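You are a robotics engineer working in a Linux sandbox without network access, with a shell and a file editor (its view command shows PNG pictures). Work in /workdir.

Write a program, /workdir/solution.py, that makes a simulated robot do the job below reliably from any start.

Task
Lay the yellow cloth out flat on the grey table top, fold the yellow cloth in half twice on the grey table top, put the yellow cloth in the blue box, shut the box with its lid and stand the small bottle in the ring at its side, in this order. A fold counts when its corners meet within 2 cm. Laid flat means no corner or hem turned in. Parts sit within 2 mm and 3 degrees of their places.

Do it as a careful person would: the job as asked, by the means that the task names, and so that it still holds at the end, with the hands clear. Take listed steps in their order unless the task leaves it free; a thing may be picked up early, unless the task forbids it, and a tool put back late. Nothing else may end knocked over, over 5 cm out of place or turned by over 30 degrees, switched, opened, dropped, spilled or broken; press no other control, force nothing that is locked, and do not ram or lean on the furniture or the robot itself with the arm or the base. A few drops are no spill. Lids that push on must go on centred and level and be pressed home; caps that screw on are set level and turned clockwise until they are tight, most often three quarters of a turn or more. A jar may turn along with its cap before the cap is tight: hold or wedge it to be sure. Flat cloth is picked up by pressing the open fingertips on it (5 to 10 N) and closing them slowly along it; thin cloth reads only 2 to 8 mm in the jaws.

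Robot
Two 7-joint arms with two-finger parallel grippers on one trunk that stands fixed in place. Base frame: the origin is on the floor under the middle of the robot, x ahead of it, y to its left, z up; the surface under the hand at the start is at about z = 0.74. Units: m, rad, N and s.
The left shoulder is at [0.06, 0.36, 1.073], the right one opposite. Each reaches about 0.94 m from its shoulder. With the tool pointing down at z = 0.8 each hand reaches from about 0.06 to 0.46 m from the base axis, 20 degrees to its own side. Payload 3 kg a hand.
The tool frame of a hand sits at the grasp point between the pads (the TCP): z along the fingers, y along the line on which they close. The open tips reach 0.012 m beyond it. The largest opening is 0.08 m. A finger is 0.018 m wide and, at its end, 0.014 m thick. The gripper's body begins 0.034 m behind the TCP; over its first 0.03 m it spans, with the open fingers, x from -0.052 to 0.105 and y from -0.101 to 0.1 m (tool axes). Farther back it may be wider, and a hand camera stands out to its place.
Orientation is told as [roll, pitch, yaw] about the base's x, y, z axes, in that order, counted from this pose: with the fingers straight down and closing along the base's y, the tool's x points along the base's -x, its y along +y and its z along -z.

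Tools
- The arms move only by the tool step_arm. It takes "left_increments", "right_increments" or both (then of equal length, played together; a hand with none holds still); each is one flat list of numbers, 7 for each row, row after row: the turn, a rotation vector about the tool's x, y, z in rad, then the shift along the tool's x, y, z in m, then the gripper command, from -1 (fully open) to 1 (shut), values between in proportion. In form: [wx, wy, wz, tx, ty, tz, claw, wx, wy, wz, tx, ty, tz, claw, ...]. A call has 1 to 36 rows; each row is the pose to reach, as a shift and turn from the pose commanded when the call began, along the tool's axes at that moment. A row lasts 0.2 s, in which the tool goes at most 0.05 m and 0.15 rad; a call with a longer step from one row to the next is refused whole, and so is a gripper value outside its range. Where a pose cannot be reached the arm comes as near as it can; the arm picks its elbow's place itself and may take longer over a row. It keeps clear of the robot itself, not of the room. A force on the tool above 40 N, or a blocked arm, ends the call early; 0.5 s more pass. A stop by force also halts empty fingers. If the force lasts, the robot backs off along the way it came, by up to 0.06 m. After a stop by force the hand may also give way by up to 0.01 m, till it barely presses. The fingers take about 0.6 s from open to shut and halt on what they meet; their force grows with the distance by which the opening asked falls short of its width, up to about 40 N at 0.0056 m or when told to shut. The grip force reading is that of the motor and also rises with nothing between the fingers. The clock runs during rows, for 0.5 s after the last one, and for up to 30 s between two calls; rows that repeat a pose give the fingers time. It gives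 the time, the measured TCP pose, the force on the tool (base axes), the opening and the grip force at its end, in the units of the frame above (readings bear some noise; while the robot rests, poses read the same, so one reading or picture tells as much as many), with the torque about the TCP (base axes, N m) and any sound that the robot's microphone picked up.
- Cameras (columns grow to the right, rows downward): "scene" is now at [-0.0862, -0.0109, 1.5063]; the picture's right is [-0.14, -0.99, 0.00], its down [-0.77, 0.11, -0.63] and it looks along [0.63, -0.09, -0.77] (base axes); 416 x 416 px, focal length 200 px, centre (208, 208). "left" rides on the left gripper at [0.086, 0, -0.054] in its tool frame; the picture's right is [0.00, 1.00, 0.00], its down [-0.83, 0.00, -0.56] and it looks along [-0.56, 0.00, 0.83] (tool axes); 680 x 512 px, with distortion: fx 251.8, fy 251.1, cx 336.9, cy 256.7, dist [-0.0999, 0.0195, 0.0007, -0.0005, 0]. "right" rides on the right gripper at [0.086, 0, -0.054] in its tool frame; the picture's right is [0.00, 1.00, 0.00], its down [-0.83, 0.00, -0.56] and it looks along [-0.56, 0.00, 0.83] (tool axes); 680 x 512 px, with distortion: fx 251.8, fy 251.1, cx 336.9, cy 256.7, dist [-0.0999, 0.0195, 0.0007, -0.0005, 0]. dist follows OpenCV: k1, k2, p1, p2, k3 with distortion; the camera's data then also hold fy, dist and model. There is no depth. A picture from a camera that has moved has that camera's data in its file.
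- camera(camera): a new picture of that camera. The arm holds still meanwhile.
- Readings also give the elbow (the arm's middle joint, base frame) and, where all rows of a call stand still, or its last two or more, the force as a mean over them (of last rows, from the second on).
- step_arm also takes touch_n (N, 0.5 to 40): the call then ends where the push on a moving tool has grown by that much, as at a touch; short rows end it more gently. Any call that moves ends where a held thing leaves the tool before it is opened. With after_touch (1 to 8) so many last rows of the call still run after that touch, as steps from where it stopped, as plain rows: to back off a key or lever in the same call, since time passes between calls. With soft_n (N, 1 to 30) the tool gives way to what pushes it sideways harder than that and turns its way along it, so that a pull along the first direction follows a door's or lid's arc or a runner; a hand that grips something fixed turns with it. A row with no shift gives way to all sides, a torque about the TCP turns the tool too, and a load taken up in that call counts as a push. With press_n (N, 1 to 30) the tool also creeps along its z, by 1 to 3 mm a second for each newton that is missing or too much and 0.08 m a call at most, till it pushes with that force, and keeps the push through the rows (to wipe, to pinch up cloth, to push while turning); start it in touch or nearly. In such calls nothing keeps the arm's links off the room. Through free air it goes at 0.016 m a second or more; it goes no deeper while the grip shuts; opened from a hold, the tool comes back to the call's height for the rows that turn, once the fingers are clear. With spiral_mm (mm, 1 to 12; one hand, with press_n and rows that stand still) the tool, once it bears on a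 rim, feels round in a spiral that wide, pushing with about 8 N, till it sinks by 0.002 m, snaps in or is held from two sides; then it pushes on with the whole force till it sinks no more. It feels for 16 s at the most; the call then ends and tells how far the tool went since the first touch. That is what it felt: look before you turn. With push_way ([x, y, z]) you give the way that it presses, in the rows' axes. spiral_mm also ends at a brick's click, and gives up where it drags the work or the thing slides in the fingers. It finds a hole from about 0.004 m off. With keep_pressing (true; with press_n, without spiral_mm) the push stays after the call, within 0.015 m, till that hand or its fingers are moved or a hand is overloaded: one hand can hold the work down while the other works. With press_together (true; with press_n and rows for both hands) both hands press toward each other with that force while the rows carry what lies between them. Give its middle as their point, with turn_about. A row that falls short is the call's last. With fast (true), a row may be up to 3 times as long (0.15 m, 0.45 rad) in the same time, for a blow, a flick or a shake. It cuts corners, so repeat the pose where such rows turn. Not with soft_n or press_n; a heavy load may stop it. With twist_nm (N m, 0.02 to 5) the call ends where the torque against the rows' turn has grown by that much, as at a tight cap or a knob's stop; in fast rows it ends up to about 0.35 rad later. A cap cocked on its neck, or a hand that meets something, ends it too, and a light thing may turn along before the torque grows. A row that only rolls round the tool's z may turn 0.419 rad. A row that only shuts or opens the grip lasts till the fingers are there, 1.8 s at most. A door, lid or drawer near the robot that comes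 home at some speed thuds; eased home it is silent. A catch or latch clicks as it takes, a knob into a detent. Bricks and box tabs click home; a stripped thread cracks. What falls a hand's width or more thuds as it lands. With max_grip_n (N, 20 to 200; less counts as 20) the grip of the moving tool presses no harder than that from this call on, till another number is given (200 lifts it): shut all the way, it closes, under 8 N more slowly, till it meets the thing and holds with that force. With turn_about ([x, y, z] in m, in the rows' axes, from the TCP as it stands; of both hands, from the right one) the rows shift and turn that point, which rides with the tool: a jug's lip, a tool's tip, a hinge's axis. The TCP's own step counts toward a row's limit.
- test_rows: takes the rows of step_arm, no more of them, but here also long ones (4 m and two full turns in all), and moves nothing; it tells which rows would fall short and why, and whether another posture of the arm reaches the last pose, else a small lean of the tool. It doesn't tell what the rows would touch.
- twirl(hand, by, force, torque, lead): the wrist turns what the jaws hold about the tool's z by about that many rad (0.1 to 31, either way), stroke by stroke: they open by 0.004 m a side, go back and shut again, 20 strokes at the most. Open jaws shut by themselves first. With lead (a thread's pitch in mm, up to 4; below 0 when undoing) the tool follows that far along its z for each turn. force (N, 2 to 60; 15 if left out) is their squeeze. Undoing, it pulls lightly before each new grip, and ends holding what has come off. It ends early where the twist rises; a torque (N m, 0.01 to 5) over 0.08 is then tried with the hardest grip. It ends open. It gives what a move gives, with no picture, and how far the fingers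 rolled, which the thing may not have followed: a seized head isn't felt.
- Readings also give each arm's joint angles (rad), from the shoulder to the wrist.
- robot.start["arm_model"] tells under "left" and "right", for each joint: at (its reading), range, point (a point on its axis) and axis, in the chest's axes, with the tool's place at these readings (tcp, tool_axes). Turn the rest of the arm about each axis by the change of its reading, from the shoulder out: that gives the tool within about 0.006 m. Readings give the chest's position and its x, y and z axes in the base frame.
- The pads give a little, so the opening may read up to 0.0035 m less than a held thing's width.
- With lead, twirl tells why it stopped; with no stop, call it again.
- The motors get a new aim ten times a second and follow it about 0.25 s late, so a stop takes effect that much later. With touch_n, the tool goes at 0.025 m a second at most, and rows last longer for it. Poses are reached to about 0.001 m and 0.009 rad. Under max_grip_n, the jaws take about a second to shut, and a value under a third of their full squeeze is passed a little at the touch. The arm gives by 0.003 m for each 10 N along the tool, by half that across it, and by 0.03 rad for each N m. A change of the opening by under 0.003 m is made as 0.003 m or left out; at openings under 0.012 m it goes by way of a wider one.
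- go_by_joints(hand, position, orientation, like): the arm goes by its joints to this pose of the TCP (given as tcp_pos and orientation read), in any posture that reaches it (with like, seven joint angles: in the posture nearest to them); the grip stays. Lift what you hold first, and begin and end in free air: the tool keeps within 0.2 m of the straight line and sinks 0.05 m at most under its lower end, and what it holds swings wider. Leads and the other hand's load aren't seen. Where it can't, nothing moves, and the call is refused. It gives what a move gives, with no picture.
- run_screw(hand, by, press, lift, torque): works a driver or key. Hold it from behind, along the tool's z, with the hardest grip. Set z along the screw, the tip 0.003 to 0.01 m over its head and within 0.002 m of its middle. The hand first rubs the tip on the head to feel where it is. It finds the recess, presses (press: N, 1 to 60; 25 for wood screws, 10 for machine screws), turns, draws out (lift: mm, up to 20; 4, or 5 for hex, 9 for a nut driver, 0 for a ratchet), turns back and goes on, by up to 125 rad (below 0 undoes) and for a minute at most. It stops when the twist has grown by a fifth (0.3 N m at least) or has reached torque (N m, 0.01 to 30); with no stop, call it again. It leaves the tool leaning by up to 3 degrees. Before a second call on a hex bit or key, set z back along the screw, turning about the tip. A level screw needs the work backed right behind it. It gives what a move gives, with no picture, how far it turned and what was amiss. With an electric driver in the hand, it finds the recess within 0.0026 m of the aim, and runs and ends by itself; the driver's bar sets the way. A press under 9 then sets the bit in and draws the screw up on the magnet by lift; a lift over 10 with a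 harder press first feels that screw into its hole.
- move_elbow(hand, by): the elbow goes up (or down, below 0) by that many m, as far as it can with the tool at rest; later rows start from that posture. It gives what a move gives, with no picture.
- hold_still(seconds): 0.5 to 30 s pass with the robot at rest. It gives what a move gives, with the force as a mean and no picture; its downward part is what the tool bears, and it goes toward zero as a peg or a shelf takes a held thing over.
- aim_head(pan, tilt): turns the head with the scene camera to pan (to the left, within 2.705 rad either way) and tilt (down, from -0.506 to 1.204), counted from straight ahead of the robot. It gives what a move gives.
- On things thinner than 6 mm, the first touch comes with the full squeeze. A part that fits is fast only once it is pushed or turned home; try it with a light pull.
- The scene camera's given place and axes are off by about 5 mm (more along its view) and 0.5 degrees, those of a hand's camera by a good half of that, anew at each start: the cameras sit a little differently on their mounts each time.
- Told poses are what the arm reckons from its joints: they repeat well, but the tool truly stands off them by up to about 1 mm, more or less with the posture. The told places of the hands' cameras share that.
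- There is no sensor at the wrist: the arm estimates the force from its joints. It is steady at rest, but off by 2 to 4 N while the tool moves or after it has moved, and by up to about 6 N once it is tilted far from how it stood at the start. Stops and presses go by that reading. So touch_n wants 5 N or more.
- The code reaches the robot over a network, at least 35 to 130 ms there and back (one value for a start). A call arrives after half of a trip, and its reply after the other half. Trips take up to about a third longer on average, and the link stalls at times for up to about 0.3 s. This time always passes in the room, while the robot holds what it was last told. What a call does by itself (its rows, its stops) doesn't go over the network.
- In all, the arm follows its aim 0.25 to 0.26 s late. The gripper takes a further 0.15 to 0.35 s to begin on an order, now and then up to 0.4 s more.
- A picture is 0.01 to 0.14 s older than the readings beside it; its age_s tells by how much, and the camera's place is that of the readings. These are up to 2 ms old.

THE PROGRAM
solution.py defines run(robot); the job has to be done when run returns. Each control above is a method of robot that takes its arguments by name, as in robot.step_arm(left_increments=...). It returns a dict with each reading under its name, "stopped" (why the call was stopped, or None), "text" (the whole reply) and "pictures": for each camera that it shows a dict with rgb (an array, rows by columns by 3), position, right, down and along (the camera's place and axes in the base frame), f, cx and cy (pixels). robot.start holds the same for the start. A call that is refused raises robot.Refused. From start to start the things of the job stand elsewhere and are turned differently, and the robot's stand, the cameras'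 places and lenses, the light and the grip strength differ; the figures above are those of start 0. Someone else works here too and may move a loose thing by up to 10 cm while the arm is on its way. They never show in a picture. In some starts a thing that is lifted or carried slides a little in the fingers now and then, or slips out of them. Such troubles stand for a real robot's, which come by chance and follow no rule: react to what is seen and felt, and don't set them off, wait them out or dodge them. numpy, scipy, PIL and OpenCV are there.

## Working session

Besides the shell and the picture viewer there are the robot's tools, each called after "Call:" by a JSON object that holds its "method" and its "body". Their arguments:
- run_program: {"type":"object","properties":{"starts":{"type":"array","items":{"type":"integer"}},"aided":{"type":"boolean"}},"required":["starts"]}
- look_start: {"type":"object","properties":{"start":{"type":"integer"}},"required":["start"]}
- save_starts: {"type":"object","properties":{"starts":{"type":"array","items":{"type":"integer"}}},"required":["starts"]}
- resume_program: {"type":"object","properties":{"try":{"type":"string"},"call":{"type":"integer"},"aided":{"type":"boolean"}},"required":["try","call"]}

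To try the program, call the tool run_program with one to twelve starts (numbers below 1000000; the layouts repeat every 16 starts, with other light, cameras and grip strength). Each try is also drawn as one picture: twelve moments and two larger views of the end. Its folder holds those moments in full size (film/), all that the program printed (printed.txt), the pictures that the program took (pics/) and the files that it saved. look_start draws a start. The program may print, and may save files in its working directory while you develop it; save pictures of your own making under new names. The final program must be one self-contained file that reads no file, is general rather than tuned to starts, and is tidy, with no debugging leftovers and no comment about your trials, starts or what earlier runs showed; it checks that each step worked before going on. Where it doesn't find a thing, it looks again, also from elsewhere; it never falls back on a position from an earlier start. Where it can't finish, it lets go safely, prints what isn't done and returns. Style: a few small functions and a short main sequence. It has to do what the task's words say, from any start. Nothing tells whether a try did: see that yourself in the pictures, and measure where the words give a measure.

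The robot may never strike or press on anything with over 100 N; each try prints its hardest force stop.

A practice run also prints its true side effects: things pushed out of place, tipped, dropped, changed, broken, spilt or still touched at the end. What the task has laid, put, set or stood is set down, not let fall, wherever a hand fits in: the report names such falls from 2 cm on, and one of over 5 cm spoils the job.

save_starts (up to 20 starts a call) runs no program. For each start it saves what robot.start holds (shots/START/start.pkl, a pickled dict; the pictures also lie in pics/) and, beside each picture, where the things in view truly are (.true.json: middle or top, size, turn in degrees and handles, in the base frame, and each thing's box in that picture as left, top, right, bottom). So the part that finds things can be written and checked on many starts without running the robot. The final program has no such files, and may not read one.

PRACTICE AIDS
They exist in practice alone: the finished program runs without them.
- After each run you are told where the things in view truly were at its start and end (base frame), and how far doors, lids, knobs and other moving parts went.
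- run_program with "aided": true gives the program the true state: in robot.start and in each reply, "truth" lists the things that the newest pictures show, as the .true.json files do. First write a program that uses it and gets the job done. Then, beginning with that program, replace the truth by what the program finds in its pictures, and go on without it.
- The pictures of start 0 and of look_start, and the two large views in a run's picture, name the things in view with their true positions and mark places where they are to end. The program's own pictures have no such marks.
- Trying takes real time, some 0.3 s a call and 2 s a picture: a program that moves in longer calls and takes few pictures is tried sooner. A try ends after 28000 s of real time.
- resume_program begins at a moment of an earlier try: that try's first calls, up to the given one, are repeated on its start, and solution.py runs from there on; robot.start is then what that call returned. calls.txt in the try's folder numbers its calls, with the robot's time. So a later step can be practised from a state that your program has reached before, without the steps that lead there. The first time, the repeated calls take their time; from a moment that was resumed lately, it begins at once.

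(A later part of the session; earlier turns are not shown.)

```bash
cd /workdir && cat dev/vis.py; ls runs/015_start0 | head -80; cut -c1-260 runs/015_start0/log.txt | head -120
```

```text
import numpy as np, cv2, pickle, glob, json

def project(pic, pts):
    d = np.asarray(pts, float) - pic["position"]
    z = d @ pic["along"]
    zz = np.maximum(z, 1e-3)
    x, y = d @ pic["right"] / zz, d @ pic["down"] / zz
    r2 = x * x + y * y
    if "dist" in pic:
        k1, k2, p1, p2, k3 = pic["dist"]
        s = 1 + r2 * (k1 + r2 * (k2 + r2 * k3))
        x, y = x * s + 2 * p1 * x * y + p2 * (r2 + 2 * x * x), y * s + p1 * (r2 + 2 * y * y) + 2 * p2 * x * y
    uv = np.stack([pic["f"] * x + pic["cx"], pic.get("fy", pic["f"]) * y + pic["cy"]], -1)
    uv[(z < 0.005) | (r2 > 4.5)] = -1e4
    return uv

def ortho(pic, z, x0, x1, y0, y1, res=0.001, img=None):
    xs = np.arange(x1, x0, -res); ys = np.arange(y1, y0, -res)
    X, Y = np.meshgrid(xs, ys, indexing="ij")
    uv = project(pic, np.stack([X, Y, np.full_like(X, z)], -1)).astype(np.float32)
    return cv2.remap(pic["rgb"] if img is None else img, uv[..., 0], uv[..., 1], cv2.INTER_LINEAR)

def load(f):
    return pickle.load(open(f, "rb"))

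def truth(d, name):
    tr = d["truth"]
    if tr is None: return None
    tr = tr["things"] if isinstance(tr, dict) else tr
    return next((t for t in tr if t["name"] == name), None)

def sheet(ims, cols, out="/tmp/m.png"):
    h = max(i.shape[0] for i in ims); w = max(i.shape[1] for i in ims)
    rows = (len(ims) + cols - 1) // cols
    W = np.zeros((rows * h, cols * w, 3), np.uint8)
    for k, i in enumerate(ims):
        if i.ndim == 2: i = np.dstack([i] * 3)
        W[k // cols * h:k // cols * h + i.shape[0], k % cols * w:k % cols * w + i.shape[1]] = i
    cv2.imwrite(out, W[..., ::-1])

def tops(files, box=(0.55, 0.95, -0.35, 0.35), res=0.0018, cols=4):
    ims = []
    for f in files:
        d = load(f)
        im = ortho(d["pic"], 0.744, *box, res).copy()
        t = truth(d, "yellow cloth")
        if t:
            for k, c in enumerate(t["own_corners"]):
                p = (int((box[3] - c[1]) / res), int((box[1] - c[0]) / res))
                cv2.circle(im, p, 3, (255, 0, 0), 1); cv2.putText(im, str(k), (p[0] + 4, p[1]), 0, 0.35, (255, 0, 0))
        cv2.putText(im, f.replace("/workdir/", "").replace("../", "").replace("runs/", "")[:-4] + (" %.2f" % t["lies_open"] if t else ""), (2, 10), 0, 0.36, (0, 255, 0))
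        ims.append(im)
    sheet(ims, cols)

def side_view(d, c=(0.52, 0.0), z0=1.30, z1=0.86, w=0.12, res=0.0012, mark=True):
    pic = d["pic"]; c = np.array(c)
    v = c - pic["position"][:2]; v /= np.linalg.norm(v); r = np.array([v[1], -v[0]])
    Z, U = np.meshgrid(np.arange(z0, z1, -res), np.arange(-w, w, res), indexing="ij")
    uv = project(pic, np.stack([c[0] + U * r[0], c[1] + U * r[1], Z], -1)).astype(np.float32)
    im = cv2.remap(pic["rgb"], uv[..., 0], uv[..., 1], cv2.INTER_LINEAR)
    t = truth(d, "yellow cloth")
    if t and mark:
        for k, p in enumerate(t["own_corners"]):
            q = np.array(p) - pic["position"]; q = pic["position"] + q * ((c - pic["position"][:2]) @ v) / (q[:2] @ v)
            px = (int(((q[:2] - c) @ r + w) / res), int((z0 - q[2]) / res))
            cv2.circle(im, px, 3, (255, 0, 0), 1); cv2.putText(im, str(k), (px[0] + 4, px[1]), 0, 0.35, (255, 0, 0))
    return im
calls.txt
film
film.png
log.txt
pics
printed.txt
s001_left_box_cloth-search.pkl
s002_right_box_cloth-search.pkl
s003_right_box_cloth-measure_box.pkl
s004_right_box_cloth-measure_box.pkl
s005_right_box_cloth-measure_box.pkl
s006_right_box_cloth-search.pkl
s007_right_box_cloth-view_cloth.pkl
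s008_right_box_cloth-view_cloth.pkl
s009_left_drag_out-hanging_length.pkl
s010_right_box_cloth-view_cloth.pkl
s011_right_box_cloth-view_cloth.pkl
s012_scene_spread-hanging_length.pkl
s013_right_box_cloth-view_cloth.pkl
s014_scene_spread-hanging_length.pkl
s015_right_box_cloth-view_cloth.pkl
s016_scene_spread-hanging_length.pkl
s017_right_box_cloth-view_cloth.pkl
s018_left_box_cloth-fold.pkl
s019_right_box_cloth-fold.pkl
s020_right_box_cloth-view_cloth.pkl
s021_left_drag_out-hanging_length.pkl
solution.py
t=4.5 park L [ 0.55   0.418  1.05  -0.    -0.     0.   ] F=[0.3, -0.4, -0.5] w=0.08 gf=0 E=[0.1  0.38 1.4 ] q=[ 0.3 -0.1 -0.4  2.3 -0.1  1.  -0.1] R [ 0.55  -0.42   1.05  -0.002 -0.     0.   ] F=[1.0, -0.5, -0.5] w=0.08 gf=0 E=[ 0.1  -0.36  1.4 ] q=[-0.3 -0.1 
t=9.1 search L [ 0.619  0.08   1.12  -0.002  0.003  0.248] F=[-0.4, -0.9, -0.7] w=0.08 gf=0 E=[0.24 0.3  1.34] q=[0.2 0.4 0.3 1.4 0.  1.6 0.5] 
  shot 1 left box_cloth-search [[0.465, -0.422, 0.743], [0.411, -0.499, 0.762], [0.557, -0.521, 0.744], [0.579, -0.337, 0.743]] 0.39
t=11.4 park L [ 0.55   0.421  1.049 -0.004 -0.005  0.003] F=[0.4, -1.5, -0.1] w=0.08 gf=0 E=[0.1  0.37 1.4 ] q=[-0.1 -0.1 -0.   2.3  0.   1.  -0.1] 
near 0.5700000000000001 {'name': 'grey table top', 'top': [0.597, -0.203, 0.74], 'size': [1.477, 0.69], 'yaw': 90.0}
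t=12.9 search R [ 0.57  -0.551  1.12  -0.004 -0.001  0.249] F=[0.4, 1.2, -1.2] w=0.08 gf=0 E=[ 0.17 -0.4   1.38] q=[-0.4  0.1  0.1  1.8 -0.1  1.5 -0.3] 
  shot 2 right box_cloth-search [[0.465, -0.422, 0.743], [0.411, -0.499, 0.762], [0.557, -0.521, 0.744], [0.579, -0.337, 0.743]] 0.39
t=16.0 measure_box R [ 0.376 -0.662  0.974  1.443  0.048  0.041] F=[2.3, 0.4, -0.4] w=0.08 gf=0 E=[ 0.08 -0.39  1.4 ] q=[-0.6 -0.2 -0.2  2.5 -0.   0.9 -2.2] 
  shot 3 right box_cloth-measure_box [[0.465, -0.422, 0.743], [0.411, -0.499, 0.762], [0.557, -0.521, 0.744], [0.579, -0.337, 0.743]] 0.39
t=19.0 measure_box R [ 0.376 -0.662  0.925  0.032  0.034  0.045] F=[0.0, 1.1, -1.0] w=0.08 gf=0 E=[ 0.1  -0.41  1.39] q=[-0.6 -0.1 -0.1  2.6 -0.   0.7 -0.8] 
  shot 4 right box_cloth-measure_box [[0.465, -0.422, 0.743], [0.411, -0.499, 0.762], [0.557, -0.521, 0.744], [0.579, -0.337, 0.743]] 0.39
t=22.0 measure_box R [ 0.376 -0.662  0.976 -1.357  0.048  0.043] F=[0.1, 0.4, -0.9] w=0.08 gf=0 E=[ 0.08 -0.38  1.4 ] q=[-0.7 -0.2 -0.1  2.5 -0.   0.9  0.6] 
  shot 5 right box_cloth-measure_box [[0.465, -0.422, 0.743], [0.411, -0.499, 0.762], [0.557, -0.521, 0.744], [0.579, -0.337, 0.743]] 0.39
box [ 0.376  -0.6644  0.785  -0.3332  0.      0.    ] [-0.0078 -0.0004  0.0036  0.0052  0.0552 -0.0911] 0.8532258064516127
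t=25.1 search R [ 0.57  -0.55   1.119 -0.002 -0.006  0.255] F=[0.9, 0.7, -1.0] w=0.08 gf=0 E=[ 0.17 -0.4   1.38] q=[-0.4  0.1  0.1  1.8 -0.1  1.5 -0.3] 
  shot 6 right box_cloth-search [[0.465, -0.422, 0.743], [0.411, -0.499, 0.762], [0.557, -0.521, 0.744], [0.579, -0.337, 0.743]] 0.39
t=26.5 view_cloth R [ 0.527 -0.411  1.05   0.    -0.    -0.005] F=[0.4, -0.2, -0.7] w=0.08 gf=0 E=[ 0.08 -0.34  1.4 ] q=[-0.4 -0.2  0.3  2.4  0.1  1.  -0.2] 
  shot 7 right box_cloth-view_cloth [[0.465, -0.422, 0.743], [0.411, -0.499, 0.762], [0.557, -0.521, 0.744], [0.579, -0.337, 0.743]] 0.39
ROUND 0 0 26.5
measures [0.1678 0.2221] [0.0553 0.0087 0.0209 0.0117] 0.0287 [0.1676 0.009 ] [ 0.5004 -0.4089]
t=30.3 drag_out L [ 0.62   0.38   1.    -1.571 -0.953 -0.006] F=[-2.5, 1.9, 1.1] w=0.08 gf=0 E=[0.22 0.41 1.35] q=[-0.2  0.3 -0.1  2.   0.9  1.4 -2.3] 
t=32.2 pinch R [ 0.551 -0.482  0.821  0.506  0.001  0.002] F=[0.4, -0.1, -0.6] w=0.0353 gf=0 E=[ 0.23 -0.42  1.34] q=[-0.4  0.3  0.2  2.4 -0.1  0.4 -0.7] 
t=36.0 pinch R [ 0.551 -0.483  0.759  0.513  0.002  0.001] F=[0.4, 0.2, -1.1] w=0.0353 gf=0 E=[ 0.27 -0.44  1.31] q=[-0.4  0.5  0.1  2.3 -0.2  0.3 -0.6] 
t=38.0 pinch R [ 0.551 -0.483  0.756  0.515  0.002  0.001] F=[-0.1, 1.0, 8.9] w=0.0353 gf=0 E=[ 0.28 -0.44  1.31] q=[-0.4  0.5  0.1  2.3 -0.2  0.3 -0.6] 
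t=39.9 pinch R [ 0.552 -0.483  0.756  0.517  0.001 -0.005] F=[0.3, 1.2, 8.8] w=0.0 gf=31 E=[ 0.28 -0.44  1.31] q=[-0.4  0.5  0.1  2.3 -0.2  0.3 -0.6] 
t=40.6 pinch R [ 0.551 -0.483  0.766  0.515  0.004 -0.002] F=[-0.2, -0.4, -1.3] w=0.0 gf=30 E=[ 0.27 -0.43  1.31] q=[-0.4  0.5  0.1  2.3 -0.2  0.3 -0.6] 
PRINT Cloth: the pinch caught no cloth
t=42.4 unpinch R [ 0.551 -0.483  0.766  0.515  0.004 -0.002] F=[-0.1, -0.2, -1.2] w=0.0451 gf=0 E=[ 0.27 -0.43  1.31] q=[-0.4  0.5  0.1  2.3 -0.2  0.3 -0.6] 
t=43.4 unpinch R [ 0.551 -0.483  0.826  0.515  0.002 -0.003] F=[0.9, 1.0, -1.1] w=0.0451 gf=0 E=[ 0.23 -0.42  1.34] q=[-0.4  0.3  0.2  2.4 -0.1  0.4 -0.7] 
t=44.3 park L [ 0.621  0.38   1.    -1.567 -0.951 -0.006] F=[-1.6, 0.4, 0.6] w=0.08 gf=0 E=[0.22 0.41 1.35] q=[-0.2  0.3 -0.1  2.   0.9  1.4 -2.3] R [ 0.551 -0.482  0.9    0.515  0.004 -0.002] F=[0.8, -0.1, -0.2] w=0.0451 gf=0 E=[ 0.18 -0.4   1.37] q=[-0.4  0.
t=47.9 park L [ 0.55   0.42   1.05   0.003  0.002 -0.004] F=[1.0, -1.3, -0.1] w=0.08 gf=0 E=[0.1  0.37 1.4 ] q=[-0.1 -0.1 -0.   2.3 -0.   1.  -0.1] R [ 0.551 -0.418  1.05   0.002 -0.009 -0.002] F=[1.2, 0.6, -1.4] w=0.0781 gf=0 E=[ 0.1  -0.35  1.4 ] q=[-0.4 -0.
t=48.6 view_cloth R [ 0.527 -0.421  1.05  -0.007  0.002  0.002] F=[1.2, 0.9, -1.1] w=0.0781 gf=0 E=[ 0.08 -0.35  1.4 ] q=[-0.4 -0.2  0.2  2.4  0.1  1.  -0.2] 
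  shot 8 right box_cloth-view_cloth [[0.465, -0.422, 0.743], [0.411, -0.498, 0.762], [0.57, -0.52, 0.743], [0.579, -0.337, 0.743]] 0.41
ROUND 1 0 48.6
measures [0.1768 0.2218] [0.055  0.0091 0.0182 0.0185] 0.0307 [0.1765 0.0101] [ 0.5028 -0.4099]
t=52.4 drag_out L [ 0.619  0.38   1.    -1.571 -0.948  0.005] F=[-1.9, 0.8, 0.5] w=0.08 gf=0 E=[0.22 0.41 1.35] q=[-0.2  0.3 -0.1  2.   0.9  1.4 -2.3] 
t=54.5 pinch R [ 0.548 -0.323  0.82  -0.518  0.006  0.   ] F=[0.3, -0.3, -0.6] w=0.0351 gf=0 E=[ 0.24 -0.38  1.35] q=[-0.2  0.3  0.3  2.4 -0.2  0.4  0.7] 
t=58.2 pinch R [ 0.547 -0.325  0.761 -0.516 -0.004 -0.   ] F=[0.6, 1.6, 0.3] w=0.0351 gf=0 E=[ 0.28 -0.38  1.31] q=[-0.2  0.5  0.2  2.4 -0.3  0.3  0.8] 
t=60.2 pinch R [ 0.548 -0.324  0.758 -0.518 -0.004 -0.003] F=[-0.2, 1.1, 8.6] w=0.035 gf=0 E=[ 0.28 -0.38  1.31] q=[-0.2  0.5  0.2  2.4 -0.3  0.3  0.8] 
t=62.7 pinch R [ 0.548 -0.324  0.758 -0.516 -0.004  0.   ] F=[0.3, 3.0, 9.4] w=0.0043 gf=40 E=[ 0.28 -0.38  1.31] q=[-0.2  0.5  0.2  2.4 -0.3  0.3  0.8] 
t=63.5 pinch R [ 0.547 -0.325  0.77  -0.515 -0.004 -0.   ] F=[1.5, -0.6, -1.5] w=0.0042 gf=40 E=[ 0.27 -0.38  1.32] q=[-0.2  0.5  0.2  2.4 -0.3  0.3  0.8] 
t=67.8 drag_out R [ 0.671 -0.301  1.22  -0.005 -0.002  0.   ] F=[0.3, 0.4, -1.4] w=0.0042 gf=40 E=[ 0.2  -0.36  1.37] q=[-0.2  0.2  0.4  1.5 -0.1  1.5  0.1] 
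  shot 9 left drag_out-hanging_length [[0.635, -0.268, 0.994], [0.681, -0.328, 0.903], [0.743, -0.355, 1.046], [0.652, -0.308, 1.152]] 0.18
DRAG right 1 0.286 [ 0.5474 -0.3239  0.756  -0.5168  0.     -0.    ] 1.0539712094210045
t=74.5 drag_out R [0.668 0.101 0.775 0.002 0.004 0.005] F=[0.5, 1.2, -1.0] w=0.0042 gf=40 E=[ 0.34 -0.2   1.14] q=[ 0.4  1.1  0.4  1.1 -0.4  1.   0.8] 
t=76.1 unpinch R [0.668 0.102 0.776 0.007 0.003 0.004] F=[0.1, -0.4, -1.0] w=0.0454 gf=0 E=[ 0.34 -0.2   1.14] q=[ 0.4  1.1  0.4  1.1 -0.4  1.   0.8] 
t=77.0 unpinch R [0.667 0.102 0.836 0.005 0.004 0.004] F=[2.4, 0.2, -1.8] w=0.0454 gf=0 E=[ 0.33 -0.21  1.17] q=[ 0.4  1.   0.4  1.2 -0.4  1.   0.8] 
t=80.6 park L [ 0.55   0.421  1.05   0.004 -0.004 -0.007] F=[0.6, -1.8, -0.3] w=0.08 gf=0 E=[0.1  0.37 1.4 ] q=[-0.1 -0.1 -0.   2.3 -0.   1.  -0.1] 
t=81.5 view_cloth R [0.668 0.102 0.9   0.007 0.004 0.004] F=[0.6, 0.3, -1.6] w=0.0454 gf=0 E=[ 0.32 -0.22  1.2 ] q=[ 0.4  0.9  0.4  1.2 -0.4  1.1  0.8] 
t=85.2 view_cloth R [ 0.609 -0.043  1.05  -0.    -0.002 -0.007] F=[2.3, 0.5, -0.3] w=0.08 gf=0 E=[ 0.2  -0.28  1.35] q=[ 0.5  0.3 -0.   1.8 -0.   1.1  0.5] 
  shot 10 right box_cloth-view_cloth [[0.648, -0.037, 0.743], [0.691, -0.195, 0.746], [0.724, 0.074, 0.743], [0.662, 0.06, 0.758]] 0.58
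ROUND 2 0 85.2
measures [0.1682 0.3172] [0.0337 0.0602 0.0318 0.02  ] 0.0434 [0.1679 0.0101] [ 0.6494 -0.0305]
  edge [0.706  0.1231] [ 0.729  -0.1279] 4.09 0.95 [np.float64(2.04), np.float64(3.0)]
  edge [0.706  0.1231] [ 0.57   -0.1109] 7.72 0.36 [np.float64(2.04), np.float64(2.39)]
  edge [0.706  0.1231] [ 0.642  -0.1629] 9.43 0.64 [np.float64(2.04), np.float64(3.07)]
  edge [0.678  0.1301] [ 0.729  -0.1279] 6.16 0.87 [np.float64(2.69), np.float64(3.0)]
  edge [0.678  0.1301] [ 0.57   -0.1109] 7.56 0.27 [np.float64(2.69), np.float64(2.39)]
  edge [0.678  0.1301] [ 0.642  -0.1629] 12.24 0.54 [np.float64(2.69), np.float64(3.07)]
  edge [0.614  0.1131] [ 0.729  -0.1279] 9.93 0.67 [np.float64(3.04), np.float64(3.0)]
  edge [0.614  0.1131] [ 0.735  -0.0529] 10.13 0.79 [np.float64(3.04), np.float64(3.06)]
  edge [0.614  0.1131] [ 0.57   -0.1109] 6.74 0.12 [np.float64(3.04), np.float64(2.39)]
  edge [0.614  0.1131] [ 0.642  -0.1629] 10.21 0.34 [np.float64(3.04), np.float64(3.07)]
  edge [0.561  0.0831] [ 0.729  -0.1279] 10.97 0.49 [np.float64(2.13), np.float64(3.0)]
  edge [0.561  0.0831] [ 0.642  -0.1629] 5.94 0.16 [np.float64(2.13), np.float64(3.07)]
t=90.5 pinch L [ 0.683  0.113  0.819 -1.476  0.006  0.006] F=[0.0, -0.5, -0.2] w=0.035 gf=0 E=[0.32 0.29 1.26] q=[ 0.2  0.7  0.2  1.7 -0.2  0.7 -1. ] R [ 0.704 -0.124  0.819  1.663 -0.     0.   ] F=[1.2, 0.3, -1.3] w=0.035 gf=0 E=[ 0.33 -0.29  1.25] q=[ 0.2  0
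t=94.2 pinch L [ 0.683  0.112  0.76  -1.478 -0.     0.   ] F=[0.1, 0.0, 1.6] w=0.035 gf=0 E=[0.34 0.29 1.22] q=[ 0.2  0.8  0.2  1.7 -0.2  0.7 -1. ] R [ 0.705 -0.125  0.76   1.663 -0.     0.   ] F=[-0.1, 1.2, -1.5] w=0.035 gf=0 E=[ 0.34 -0.28  1.21] q=[ 0.2  0.
t=96.2 pinch L [ 0.684  0.112  0.758 -1.48  -0.005 -0.   ] F=[1.0, -0.3, 8.4] w=0.0351 gf=0 E=[0.34 0.29 1.22] q=[ 0.2  0.8  0.2  1.7 -0.2  0.6 -1. ] R [ 0.706 -0.124  0.755  1.663  0.002  0.002] F=[-1.6, 0.1, 9.1] w=0.0352 gf=0 E=[ 0.34 -0.28  1.21] q=[ 0.2  
t=103.2 pinch L [ 0.684  0.112  0.758 -1.485 -0.003 -0.005] F=[1.2, -0.6, 9.2] w=0.0006 gf=3 E=[0.34 0.29 1.22] q=[ 0.2  0.8  0.2  1.7 -0.2  0.6 -1. ] R [ 0.706 -0.124  0.756  1.665  0.007 -0.002] F=[0.4, 1.4, 9.7] w=0.0066 gf=15 E=[ 0.35 -0.28  1.21] q=[ 0.2 
t=103.9 pinch L [ 0.683  0.112  0.768 -1.485  0.    -0.002] F=[1.4, -0.4, 0.1] w=0.0 gf=0 E=[0.34 0.29 1.23] q=[ 0.2  0.8  0.2  1.7 -0.2  0.7 -1. ] R [ 0.705 -0.125  0.764  1.665  0.005  0.003] F=[-0.5, 1.2, -1.4] w=0.0043 gf=6 E=[ 0.34 -0.28  1.22] q=[ 0.2  0
PRINT Cloth: the pinch caught no cloth
t=109.9 unpinch L [ 0.683  0.112  0.77  -1.485  0.    -0.003] F=[1.4, -0.2, 0.0] w=0.0454 gf=0 E=[0.34 0.29 1.23] q=[ 0.2  0.8  0.2  1.7 -0.2  0.7 -1. ] R [ 0.705 -0.125  0.765  1.665  0.005  0.003] F=[0.3, 1.6, -1.1] w=0.0443 gf=0 E=[ 0.34 -0.28  1.22] q=[ 0.
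t=110.8 unpinch L [ 0.683  0.112  0.829 -1.485  0.    -0.002] F=[1.4, -0.3, -0.3] w=0.0454 gf=0 E=[0.32 0.3  1.26] q=[ 0.2  0.7  0.2  1.7 -0.2  0.7 -1. ] R [ 0.704 -0.124  0.824  1.665  0.007  0.005] F=[0.2, 0.8, -2.2] w=0.0443 gf=0 E=[ 0.32 -0.29  1.25] q=[ 0
t=111.8 park L [ 0.683  0.113  0.9   -1.485  0.    -0.002] F=[0.2, -0.4, -0.4] w=0.0454 gf=0 E=[0.29 0.3  1.29] q=[ 0.2  0.6  0.2  1.7 -0.2  0.9 -1. ] R [ 0.705 -0.125  0.9    1.664  0.005  0.004] F=[0.9, 0.6, -1.5] w=0.0443 gf=0 E=[ 0.3  -0.3   1.28] q=[ 0.2 
t=115.2 park L [ 0.549  0.421  1.048  0.007 -0.009 -0.005] F=[1.6, -1.0, -0.7] w=0.08 gf=0 E=[0.1  0.37 1.4 ] q=[-0.1 -0.1 -0.   2.3  0.   1.  -0.1] R [ 0.55  -0.42   1.051  0.002  0.002 -0.003] F=[1.1, 0.8, -0.5] w=0.08 gf=0 E=[ 0.1  -0.37  1.4 ] q=[-0.  -0.1
t=117.7 view_cloth R [ 0.59  -0.03   1.048 -0.002 -0.009  0.002] F=[0.4, 0.5, -1.2] w=0.08 gf=0 E=[ 0.2  -0.29  1.36] q=[ 0.3  0.3  0.2  1.8 -0.1  1.1  0.6] 
  shot 11 right box_cloth-view_cloth [[0.653, -0.035, 0.743], [0.69, -0.197, 0.746], [0.731, 0.066, 0.743], [0.672, 0.06, 0.757]] 0.57
ROUND 3 0 117.7
measures [0.1604 0.3202] [0.034  0.0629 0.0239 0.0218] 0.0418 [0.1604 0.0018] [ 0.6517 -0.027 ]
  edge [0.7284 0.0175] [ 0.7054 -0.1865] 5.38 0.95 [np.float64(3.06), np.float64(1.75)]
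  edge [0.7124 0.1195] [ 0.7284 -0.1365] 4.2 0.96 [np.float64(2.37), np.float64(2.91)]
  edge [0.7124 0.1195] [ 0.5724 -0.1035] 8.5 0.37 [np.float64(2.37), np.float64(2.33)]
  edge [0.7124 0.1195] [ 0.6224 -0.1455] 10.73 0.57 [np.float64(2.37), np.float64(3.07)]
  edge [0.7034 0.1325] [ 0.7284 -0.1365] 3.67 0.94 [np.float64(2.06), np.float64(2.91)]
  edge [0.7034 0.1325] [ 0.5724 -0.1035] 7.01 0.32 [np.float64(2.06), np.float64(2.33)]
  edge [0.7034 0.1325] [ 0.6224 -0.1455] 11.26 0.53 [np.float64(2.06), np.float64(3.07)]
  edge [0.6874 0.1335] [ 0.7284 -0.1365] 5.23 0.89 [np.float64(2.51), np.float64(2.91)]
  edge [0.6874 0.1335] [ 0.5724 -0.1035] 7.19 0.27 [np.float64(2.51), np.float64(2.33)]
  edge [0.6874 0.1335] [ 0.6224 -0.1455] 11.98 0.48 [np.float64(2.51), np.float64(3.07)]
  edge [0.5714 0.0925] [ 0.7284 -0.1365] 10.75 0.48 [np.float64(2.03), np.float64(2.91)]
  edge [0.5714 0.0925] [ 0.6224 -0.1455] 5.6 0.11 [np.float64(2.03), np.float64(3.07)]
t=122.2 pinch L [ 0.688  0.116  0.819 -1.478  0.005  0.005] F=[0.5, -0.8, -0.2] w=0.035 gf=0 E=[0.32 0.3  1.26] q=[ 0.2  0.7  0.2  1.7 -0.2  0.8 -1. ] R [ 0.704 -0.136  0.818  1.665  0.005  0.   ] F=[1.2, 1.0, -2.0] w=0.035 gf=0 E=[ 0.33 -0.32  1.25] q=[ 0.1  
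t=125.8 pinch L [ 0.687  0.115  0.76  -1.478 -0.002 -0.   ] F=[-0.4, -0.7, 2.1] w=0.035 gf=0 E=[0.34 0.29 1.22] q=[ 0.2  0.8  0.2  1.7 -0.2  0.7 -1. ] R [ 0.703 -0.136  0.761  1.665  0.005  0.   ] F=[0.7, 0.6, -1.1] w=0.035 gf=0 E=[ 0.35 -0.31  1.21] q=[ 0.1  
t=127.7 pinch L [ 0.688  0.115  0.758 -1.478 -0.003  0.002] F=[-1.4, 0.1, 8.9] w=0.0351 gf=1 E=[0.34 0.29 1.22] q=[ 0.2  0.9  0.2  1.7 -0.2  0.7 -1. ] R [ 0.704 -0.136  0.755  1.665 -0.002 -0.002] F=[-0.6, -0.5, 8.4] w=0.0352 gf=1 E=[ 0.35 -0.31  1.21] q=[ 0.1
t=135.1 pinch L [ 0.687  0.115  0.758 -1.48  -0.01  -0.006] F=[0.3, -1.7, 9.3] w=0.0045 gf=11 E=[0.34 0.29 1.22] q=[ 0.2  0.8  0.2  1.7 -0.2  0.6 -1. ] R [ 0.705 -0.136  0.756  1.658 -0.002 -0.002] F=[0.4, -0.1, 8.9] w=0.0086 gf=23 E=[ 0.35 -0.31  1.21] q=[ 0.
t=136.0 pinch L [ 0.687  0.115  0.769 -1.48  -0.007 -0.005] F=[0.6, -1.7, -0.3] w=0.0043 gf=10 E=[0.34 0.29 1.23] q=[ 0.2  0.8  0.2  1.7 -0.2  0.7 -1. ] R [ 0.703 -0.136  0.764  1.656 -0.002 -0.   ] F=[1.3, 1.5, -1.8] w=0.0052 gf=9 E=[ 0.35 -0.31  1.22] q=[ 0.
t=138.9 carry L [ 0.651  0.125  1.1   -1.567  0.002  0.003] F=[0.0, -0.6, -0.4] w=0.0042 gf=10 E=[0.22 0.32 1.36] q=[ 0.1  0.3  0.3  1.7 -0.1  1.2 -1.1] R [ 0.65  -0.128  1.1    1.58   0.001  0.002] F=[2.6, 0.4, -1.2] w=0.0052 gf=9 E=[ 0.22 -0.33  1.36] q=[ 0.
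t=140.9 carry L [ 0.65   0.151  1.101 -1.567 -0.     0.002] F=[0.8, -3.6, -0.4] w=0.0042 gf=10 E=[0.21 0.33 1.36] q=[ 0.   0.2  0.3  1.7 -0.1  1.2 -1.2] R [ 0.65  -0.15   1.1    1.566  0.004 -0.002] F=[1.1, 3.2, -1.0] w=0.0052 gf=10 E=[ 0.21 -0.33  1.36] q=[-0
t=142.1 carry L [ 0.649  0.148  1.099 -1.576 -0.    -0.007] F=[1.0, -1.8, -0.1] w=0.0042 gf=10 E=[0.21 0.33 1.36] q=[ 0.1  0.2  0.3  1.7 -0.1  1.2 -1.2] R [ 0.65  -0.148  1.1    1.574 -0.005 -0.   ] F=[1.2, 1.3, -0.6] w=0.0052 gf=9 E=[ 0.21 -0.33  1.36] q=[-0.
  shot 12 scene spread-hanging_length [[0.652, -0.004, 0.894], [0.64, -0.201, 1.075], [0.665, 0.007, 0.963], [0.677, 0.169, 1.018]] 0.15
SPREAD False 1 False 0.253 0.295 0.177
t=144.1 carry L [ 0.58   0.148  0.953 -1.576  0.     0.002] F=[1.1, -2.9, -0.3] w=0.0042 gf=9 E=[0.2  0.32 1.37] q=[ 0.1  0.2  0.3  2.2 -0.1  0.8 -1.1] R [ 0.58  -0.147  0.952  1.565  0.003 -0.002] F=[0.7, 2.1, -0.6] w=0.0052 gf=9 E=[ 0.2  -0.33  1.37] q=[-0. 
t=147.8 carry L [ 0.792  0.149  0.779 -1.566 -0.002  0.002] F=[-0.4, -2.0, -0.5] w=0.0042 gf=9 E=[0.37 0.3  1.15] q=[ 0.1  1.1  0.2  1.1 -0.2  0.9 -1.2] R [ 0.792 -0.147  0.779  1.576  0.002  0.007] F=[0.2, 0.5, -0.8] w=0.0052 gf=10 E=[ 0.37 -0.3   1.15] q=[ 0
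t=149.4 unpinch L [ 0.792  0.149  0.78  -1.564  0.003  0.001] F=[-0.2, -0.7, 0.6] w=0.0445 gf=0 E=[0.37 0.3  1.15] q=[ 0.1  1.1  0.2  1.1 -0.2  0.9 -1.2] R [ 0.792 -0.147  0.779  1.576  0.002  0.007] F=[0.4, -0.8, -1.0] w=0.0452 gf=0 E=[ 0.37 -0.3   1.15] q=[ 
t=150.3 unpinch L [ 0.791  0.15   0.838 -1.564  0.003  0.001] F=[1.0, -0.7, -0.8] w=0.0445 gf=0 E=[0.36 0.3  1.18] q=[ 0.1  1.   0.2  1.2 -0.2  1.  -1.2] R [ 0.792 -0.147  0.839  1.576  0.002  0.007] F=[1.2, -0.3, -1.7] w=0.0452 gf=0 E=[ 0.36 -0.31  1.18] q=[ 
t=151.3 park L [ 0.791  0.15   0.901 -1.564  0.003  0.001] F=[-0.4, -0.2, -0.8] w=0.0445 gf=0 E=[0.35 0.3  1.21] q=[ 0.1  0.9  0.2  1.2 -0.2  1.1 -1.2] 
t=154.4 park L [ 0.55   0.421  1.05   0.002 -0.002 -0.   ] F=[0.8, -1.2, -0.9] w=0.08 gf=0 E=[0.1  0.37 1.4 ] q=[-0.1 -0.1 -0.   2.3  0.   1.  -0.1] 
t=155.4 view_cloth R [ 0.791 -0.147  0.9    1.576  0.002  0.007] F=[0.6, 1.3, -1.7] w=0.0452 gf=0 E=[ 0.35 -0.31  1.21] q=[ 0.1  0.9  0.3  1.2 -0.2  1.1 -1.2] 
t=158.6 view_cloth R [ 0.66  -0.001  1.049 -0.005 -0.007 -0.007] F=[1.3, 0.3, -1.7] w=0.0798 gf=0 E=[ 0.26 -0.25  1.31] q=[ 0.5  0.5  0.1  1.4 -0.1  1.2  0.6] 
  shot 13 right box_cloth-view_cloth [[0.599, -0.003, 0.743], [0.808, -0.183, 0.746], [0.714, 0.011, 0.743], [0.769, 0.172, 0.743]] 0.71
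ROUND 4 0 158.6
measures [0.2767 0.2767] [0.0074 0.0043 0.1433 0.0151] 0.054 [ 0.2288 -0.1557] [0.7885 0.0199]
  edge [0.778 0.192] [ 0.602 -0.012] 3.16 0.08 [np.float64(2.78), np.float64(1.7)]
  edge [0.747 0.197] [ 0.602 -0.012] 1.65 0.01 [np.float64(2.25), np.float64(1.7)]
t=163.5 pinch L [ 0.763  0.18   0.821 -2.176  0.003 -0.004] F=[0.4, -1.6, -0.2] w=0.0348 gf=0 E=[0.35 0.32 1.21] q=[ 0.1  0.9  0.3  1.4 -0.3  0.9 -1.8] R [ 0.629 -0.01   0.82   0.965  0.004  0.003] F=[0.9, -0.1, -2.5] w=0.0348 gf=0 E=[ 0.31 -0.25  1.26] q=[ 0.
t=167.3 pinch L [ 0.761  0.179  0.76  -2.176 -0.002  0.002] F=[-0.2, -1.9, 1.0] w=0.0348 gf=0 E=[0.37 0.32 1.18] q=[ 0.1  1.   0.2  1.4 -0.3  0.8 -1.8] R [ 0.63  -0.012  0.76   0.965 -0.003  0.002] F=[1.1, 0.9, -1.4] w=0.0348 gf=0 E=[ 0.32 -0.24  1.23] q=[ 0.4
t=169.2 pinch L [ 0.762  0.178  0.757 -2.176 -0.005 -0.007] F=[-2.0, -0.5, 8.4] w=0.0347 gf=0 E=[0.37 0.32 1.18] q=[ 0.1  1.   0.2  1.4 -0.3  0.8 -1.8] R [ 0.631 -0.012  0.755  0.965 -0.002 -0.002] F=[-1.0, -0.1, 9.1] w=0.0348 gf=0 E=[ 0.32 -0.24  1.22] q=[ 0.
t=177.0 pinch L [ 0.763  0.178  0.757 -2.18  -0.002 -0.01 ] F=[0.1, -2.2, 10.0] w=0.0046 gf=13 E=[0.37 0.32 1.18] q=[ 0.1  1.   0.2  1.4 -0.3  0.8 -1.8] R [ 0.632 -0.011  0.755  0.969 -0.001 -0.01 ] F=[1.7, -0.3, 8.8] w=0.004 gf=40 E=[ 0.32 -0.24  1.22] q=[ 0.
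t=177.9 pinch L [ 0.761  0.178  0.766 -2.179 -0.     0.   ] F=[0.8, -1.3, -0.2] w=0.0041 gf=11 E=[0.36 0.32 1.18] q=[ 0.1  1.   0.2  1.4 -0.3  0.8 -1.8] R [ 0.63  -0.012  0.764  0.967 -0.003 -0.004] F=[1.4, 0.6, -0.8] w=0.0039 gf=40 E=[ 0.32 -0.24  1.23] q=[ 0
t=181.2 carry L [ 0.651  0.117  1.1   -1.569 -0.007 -0.   ] F=[0.4, -2.3, 0.3] w=0.004 gf=11 E=[0.21 0.31 1.36] q=[ 0.2  0.3  0.2  1.7 -0.1  1.2 -1.1] R [ 0.651 -0.116  1.1    1.569  0.002  0.007] F=[1.4, 0.2, -2.1] w=0.0039 gf=40 E=[ 0.22 -0.32  1.35] q=[ 0. 
```

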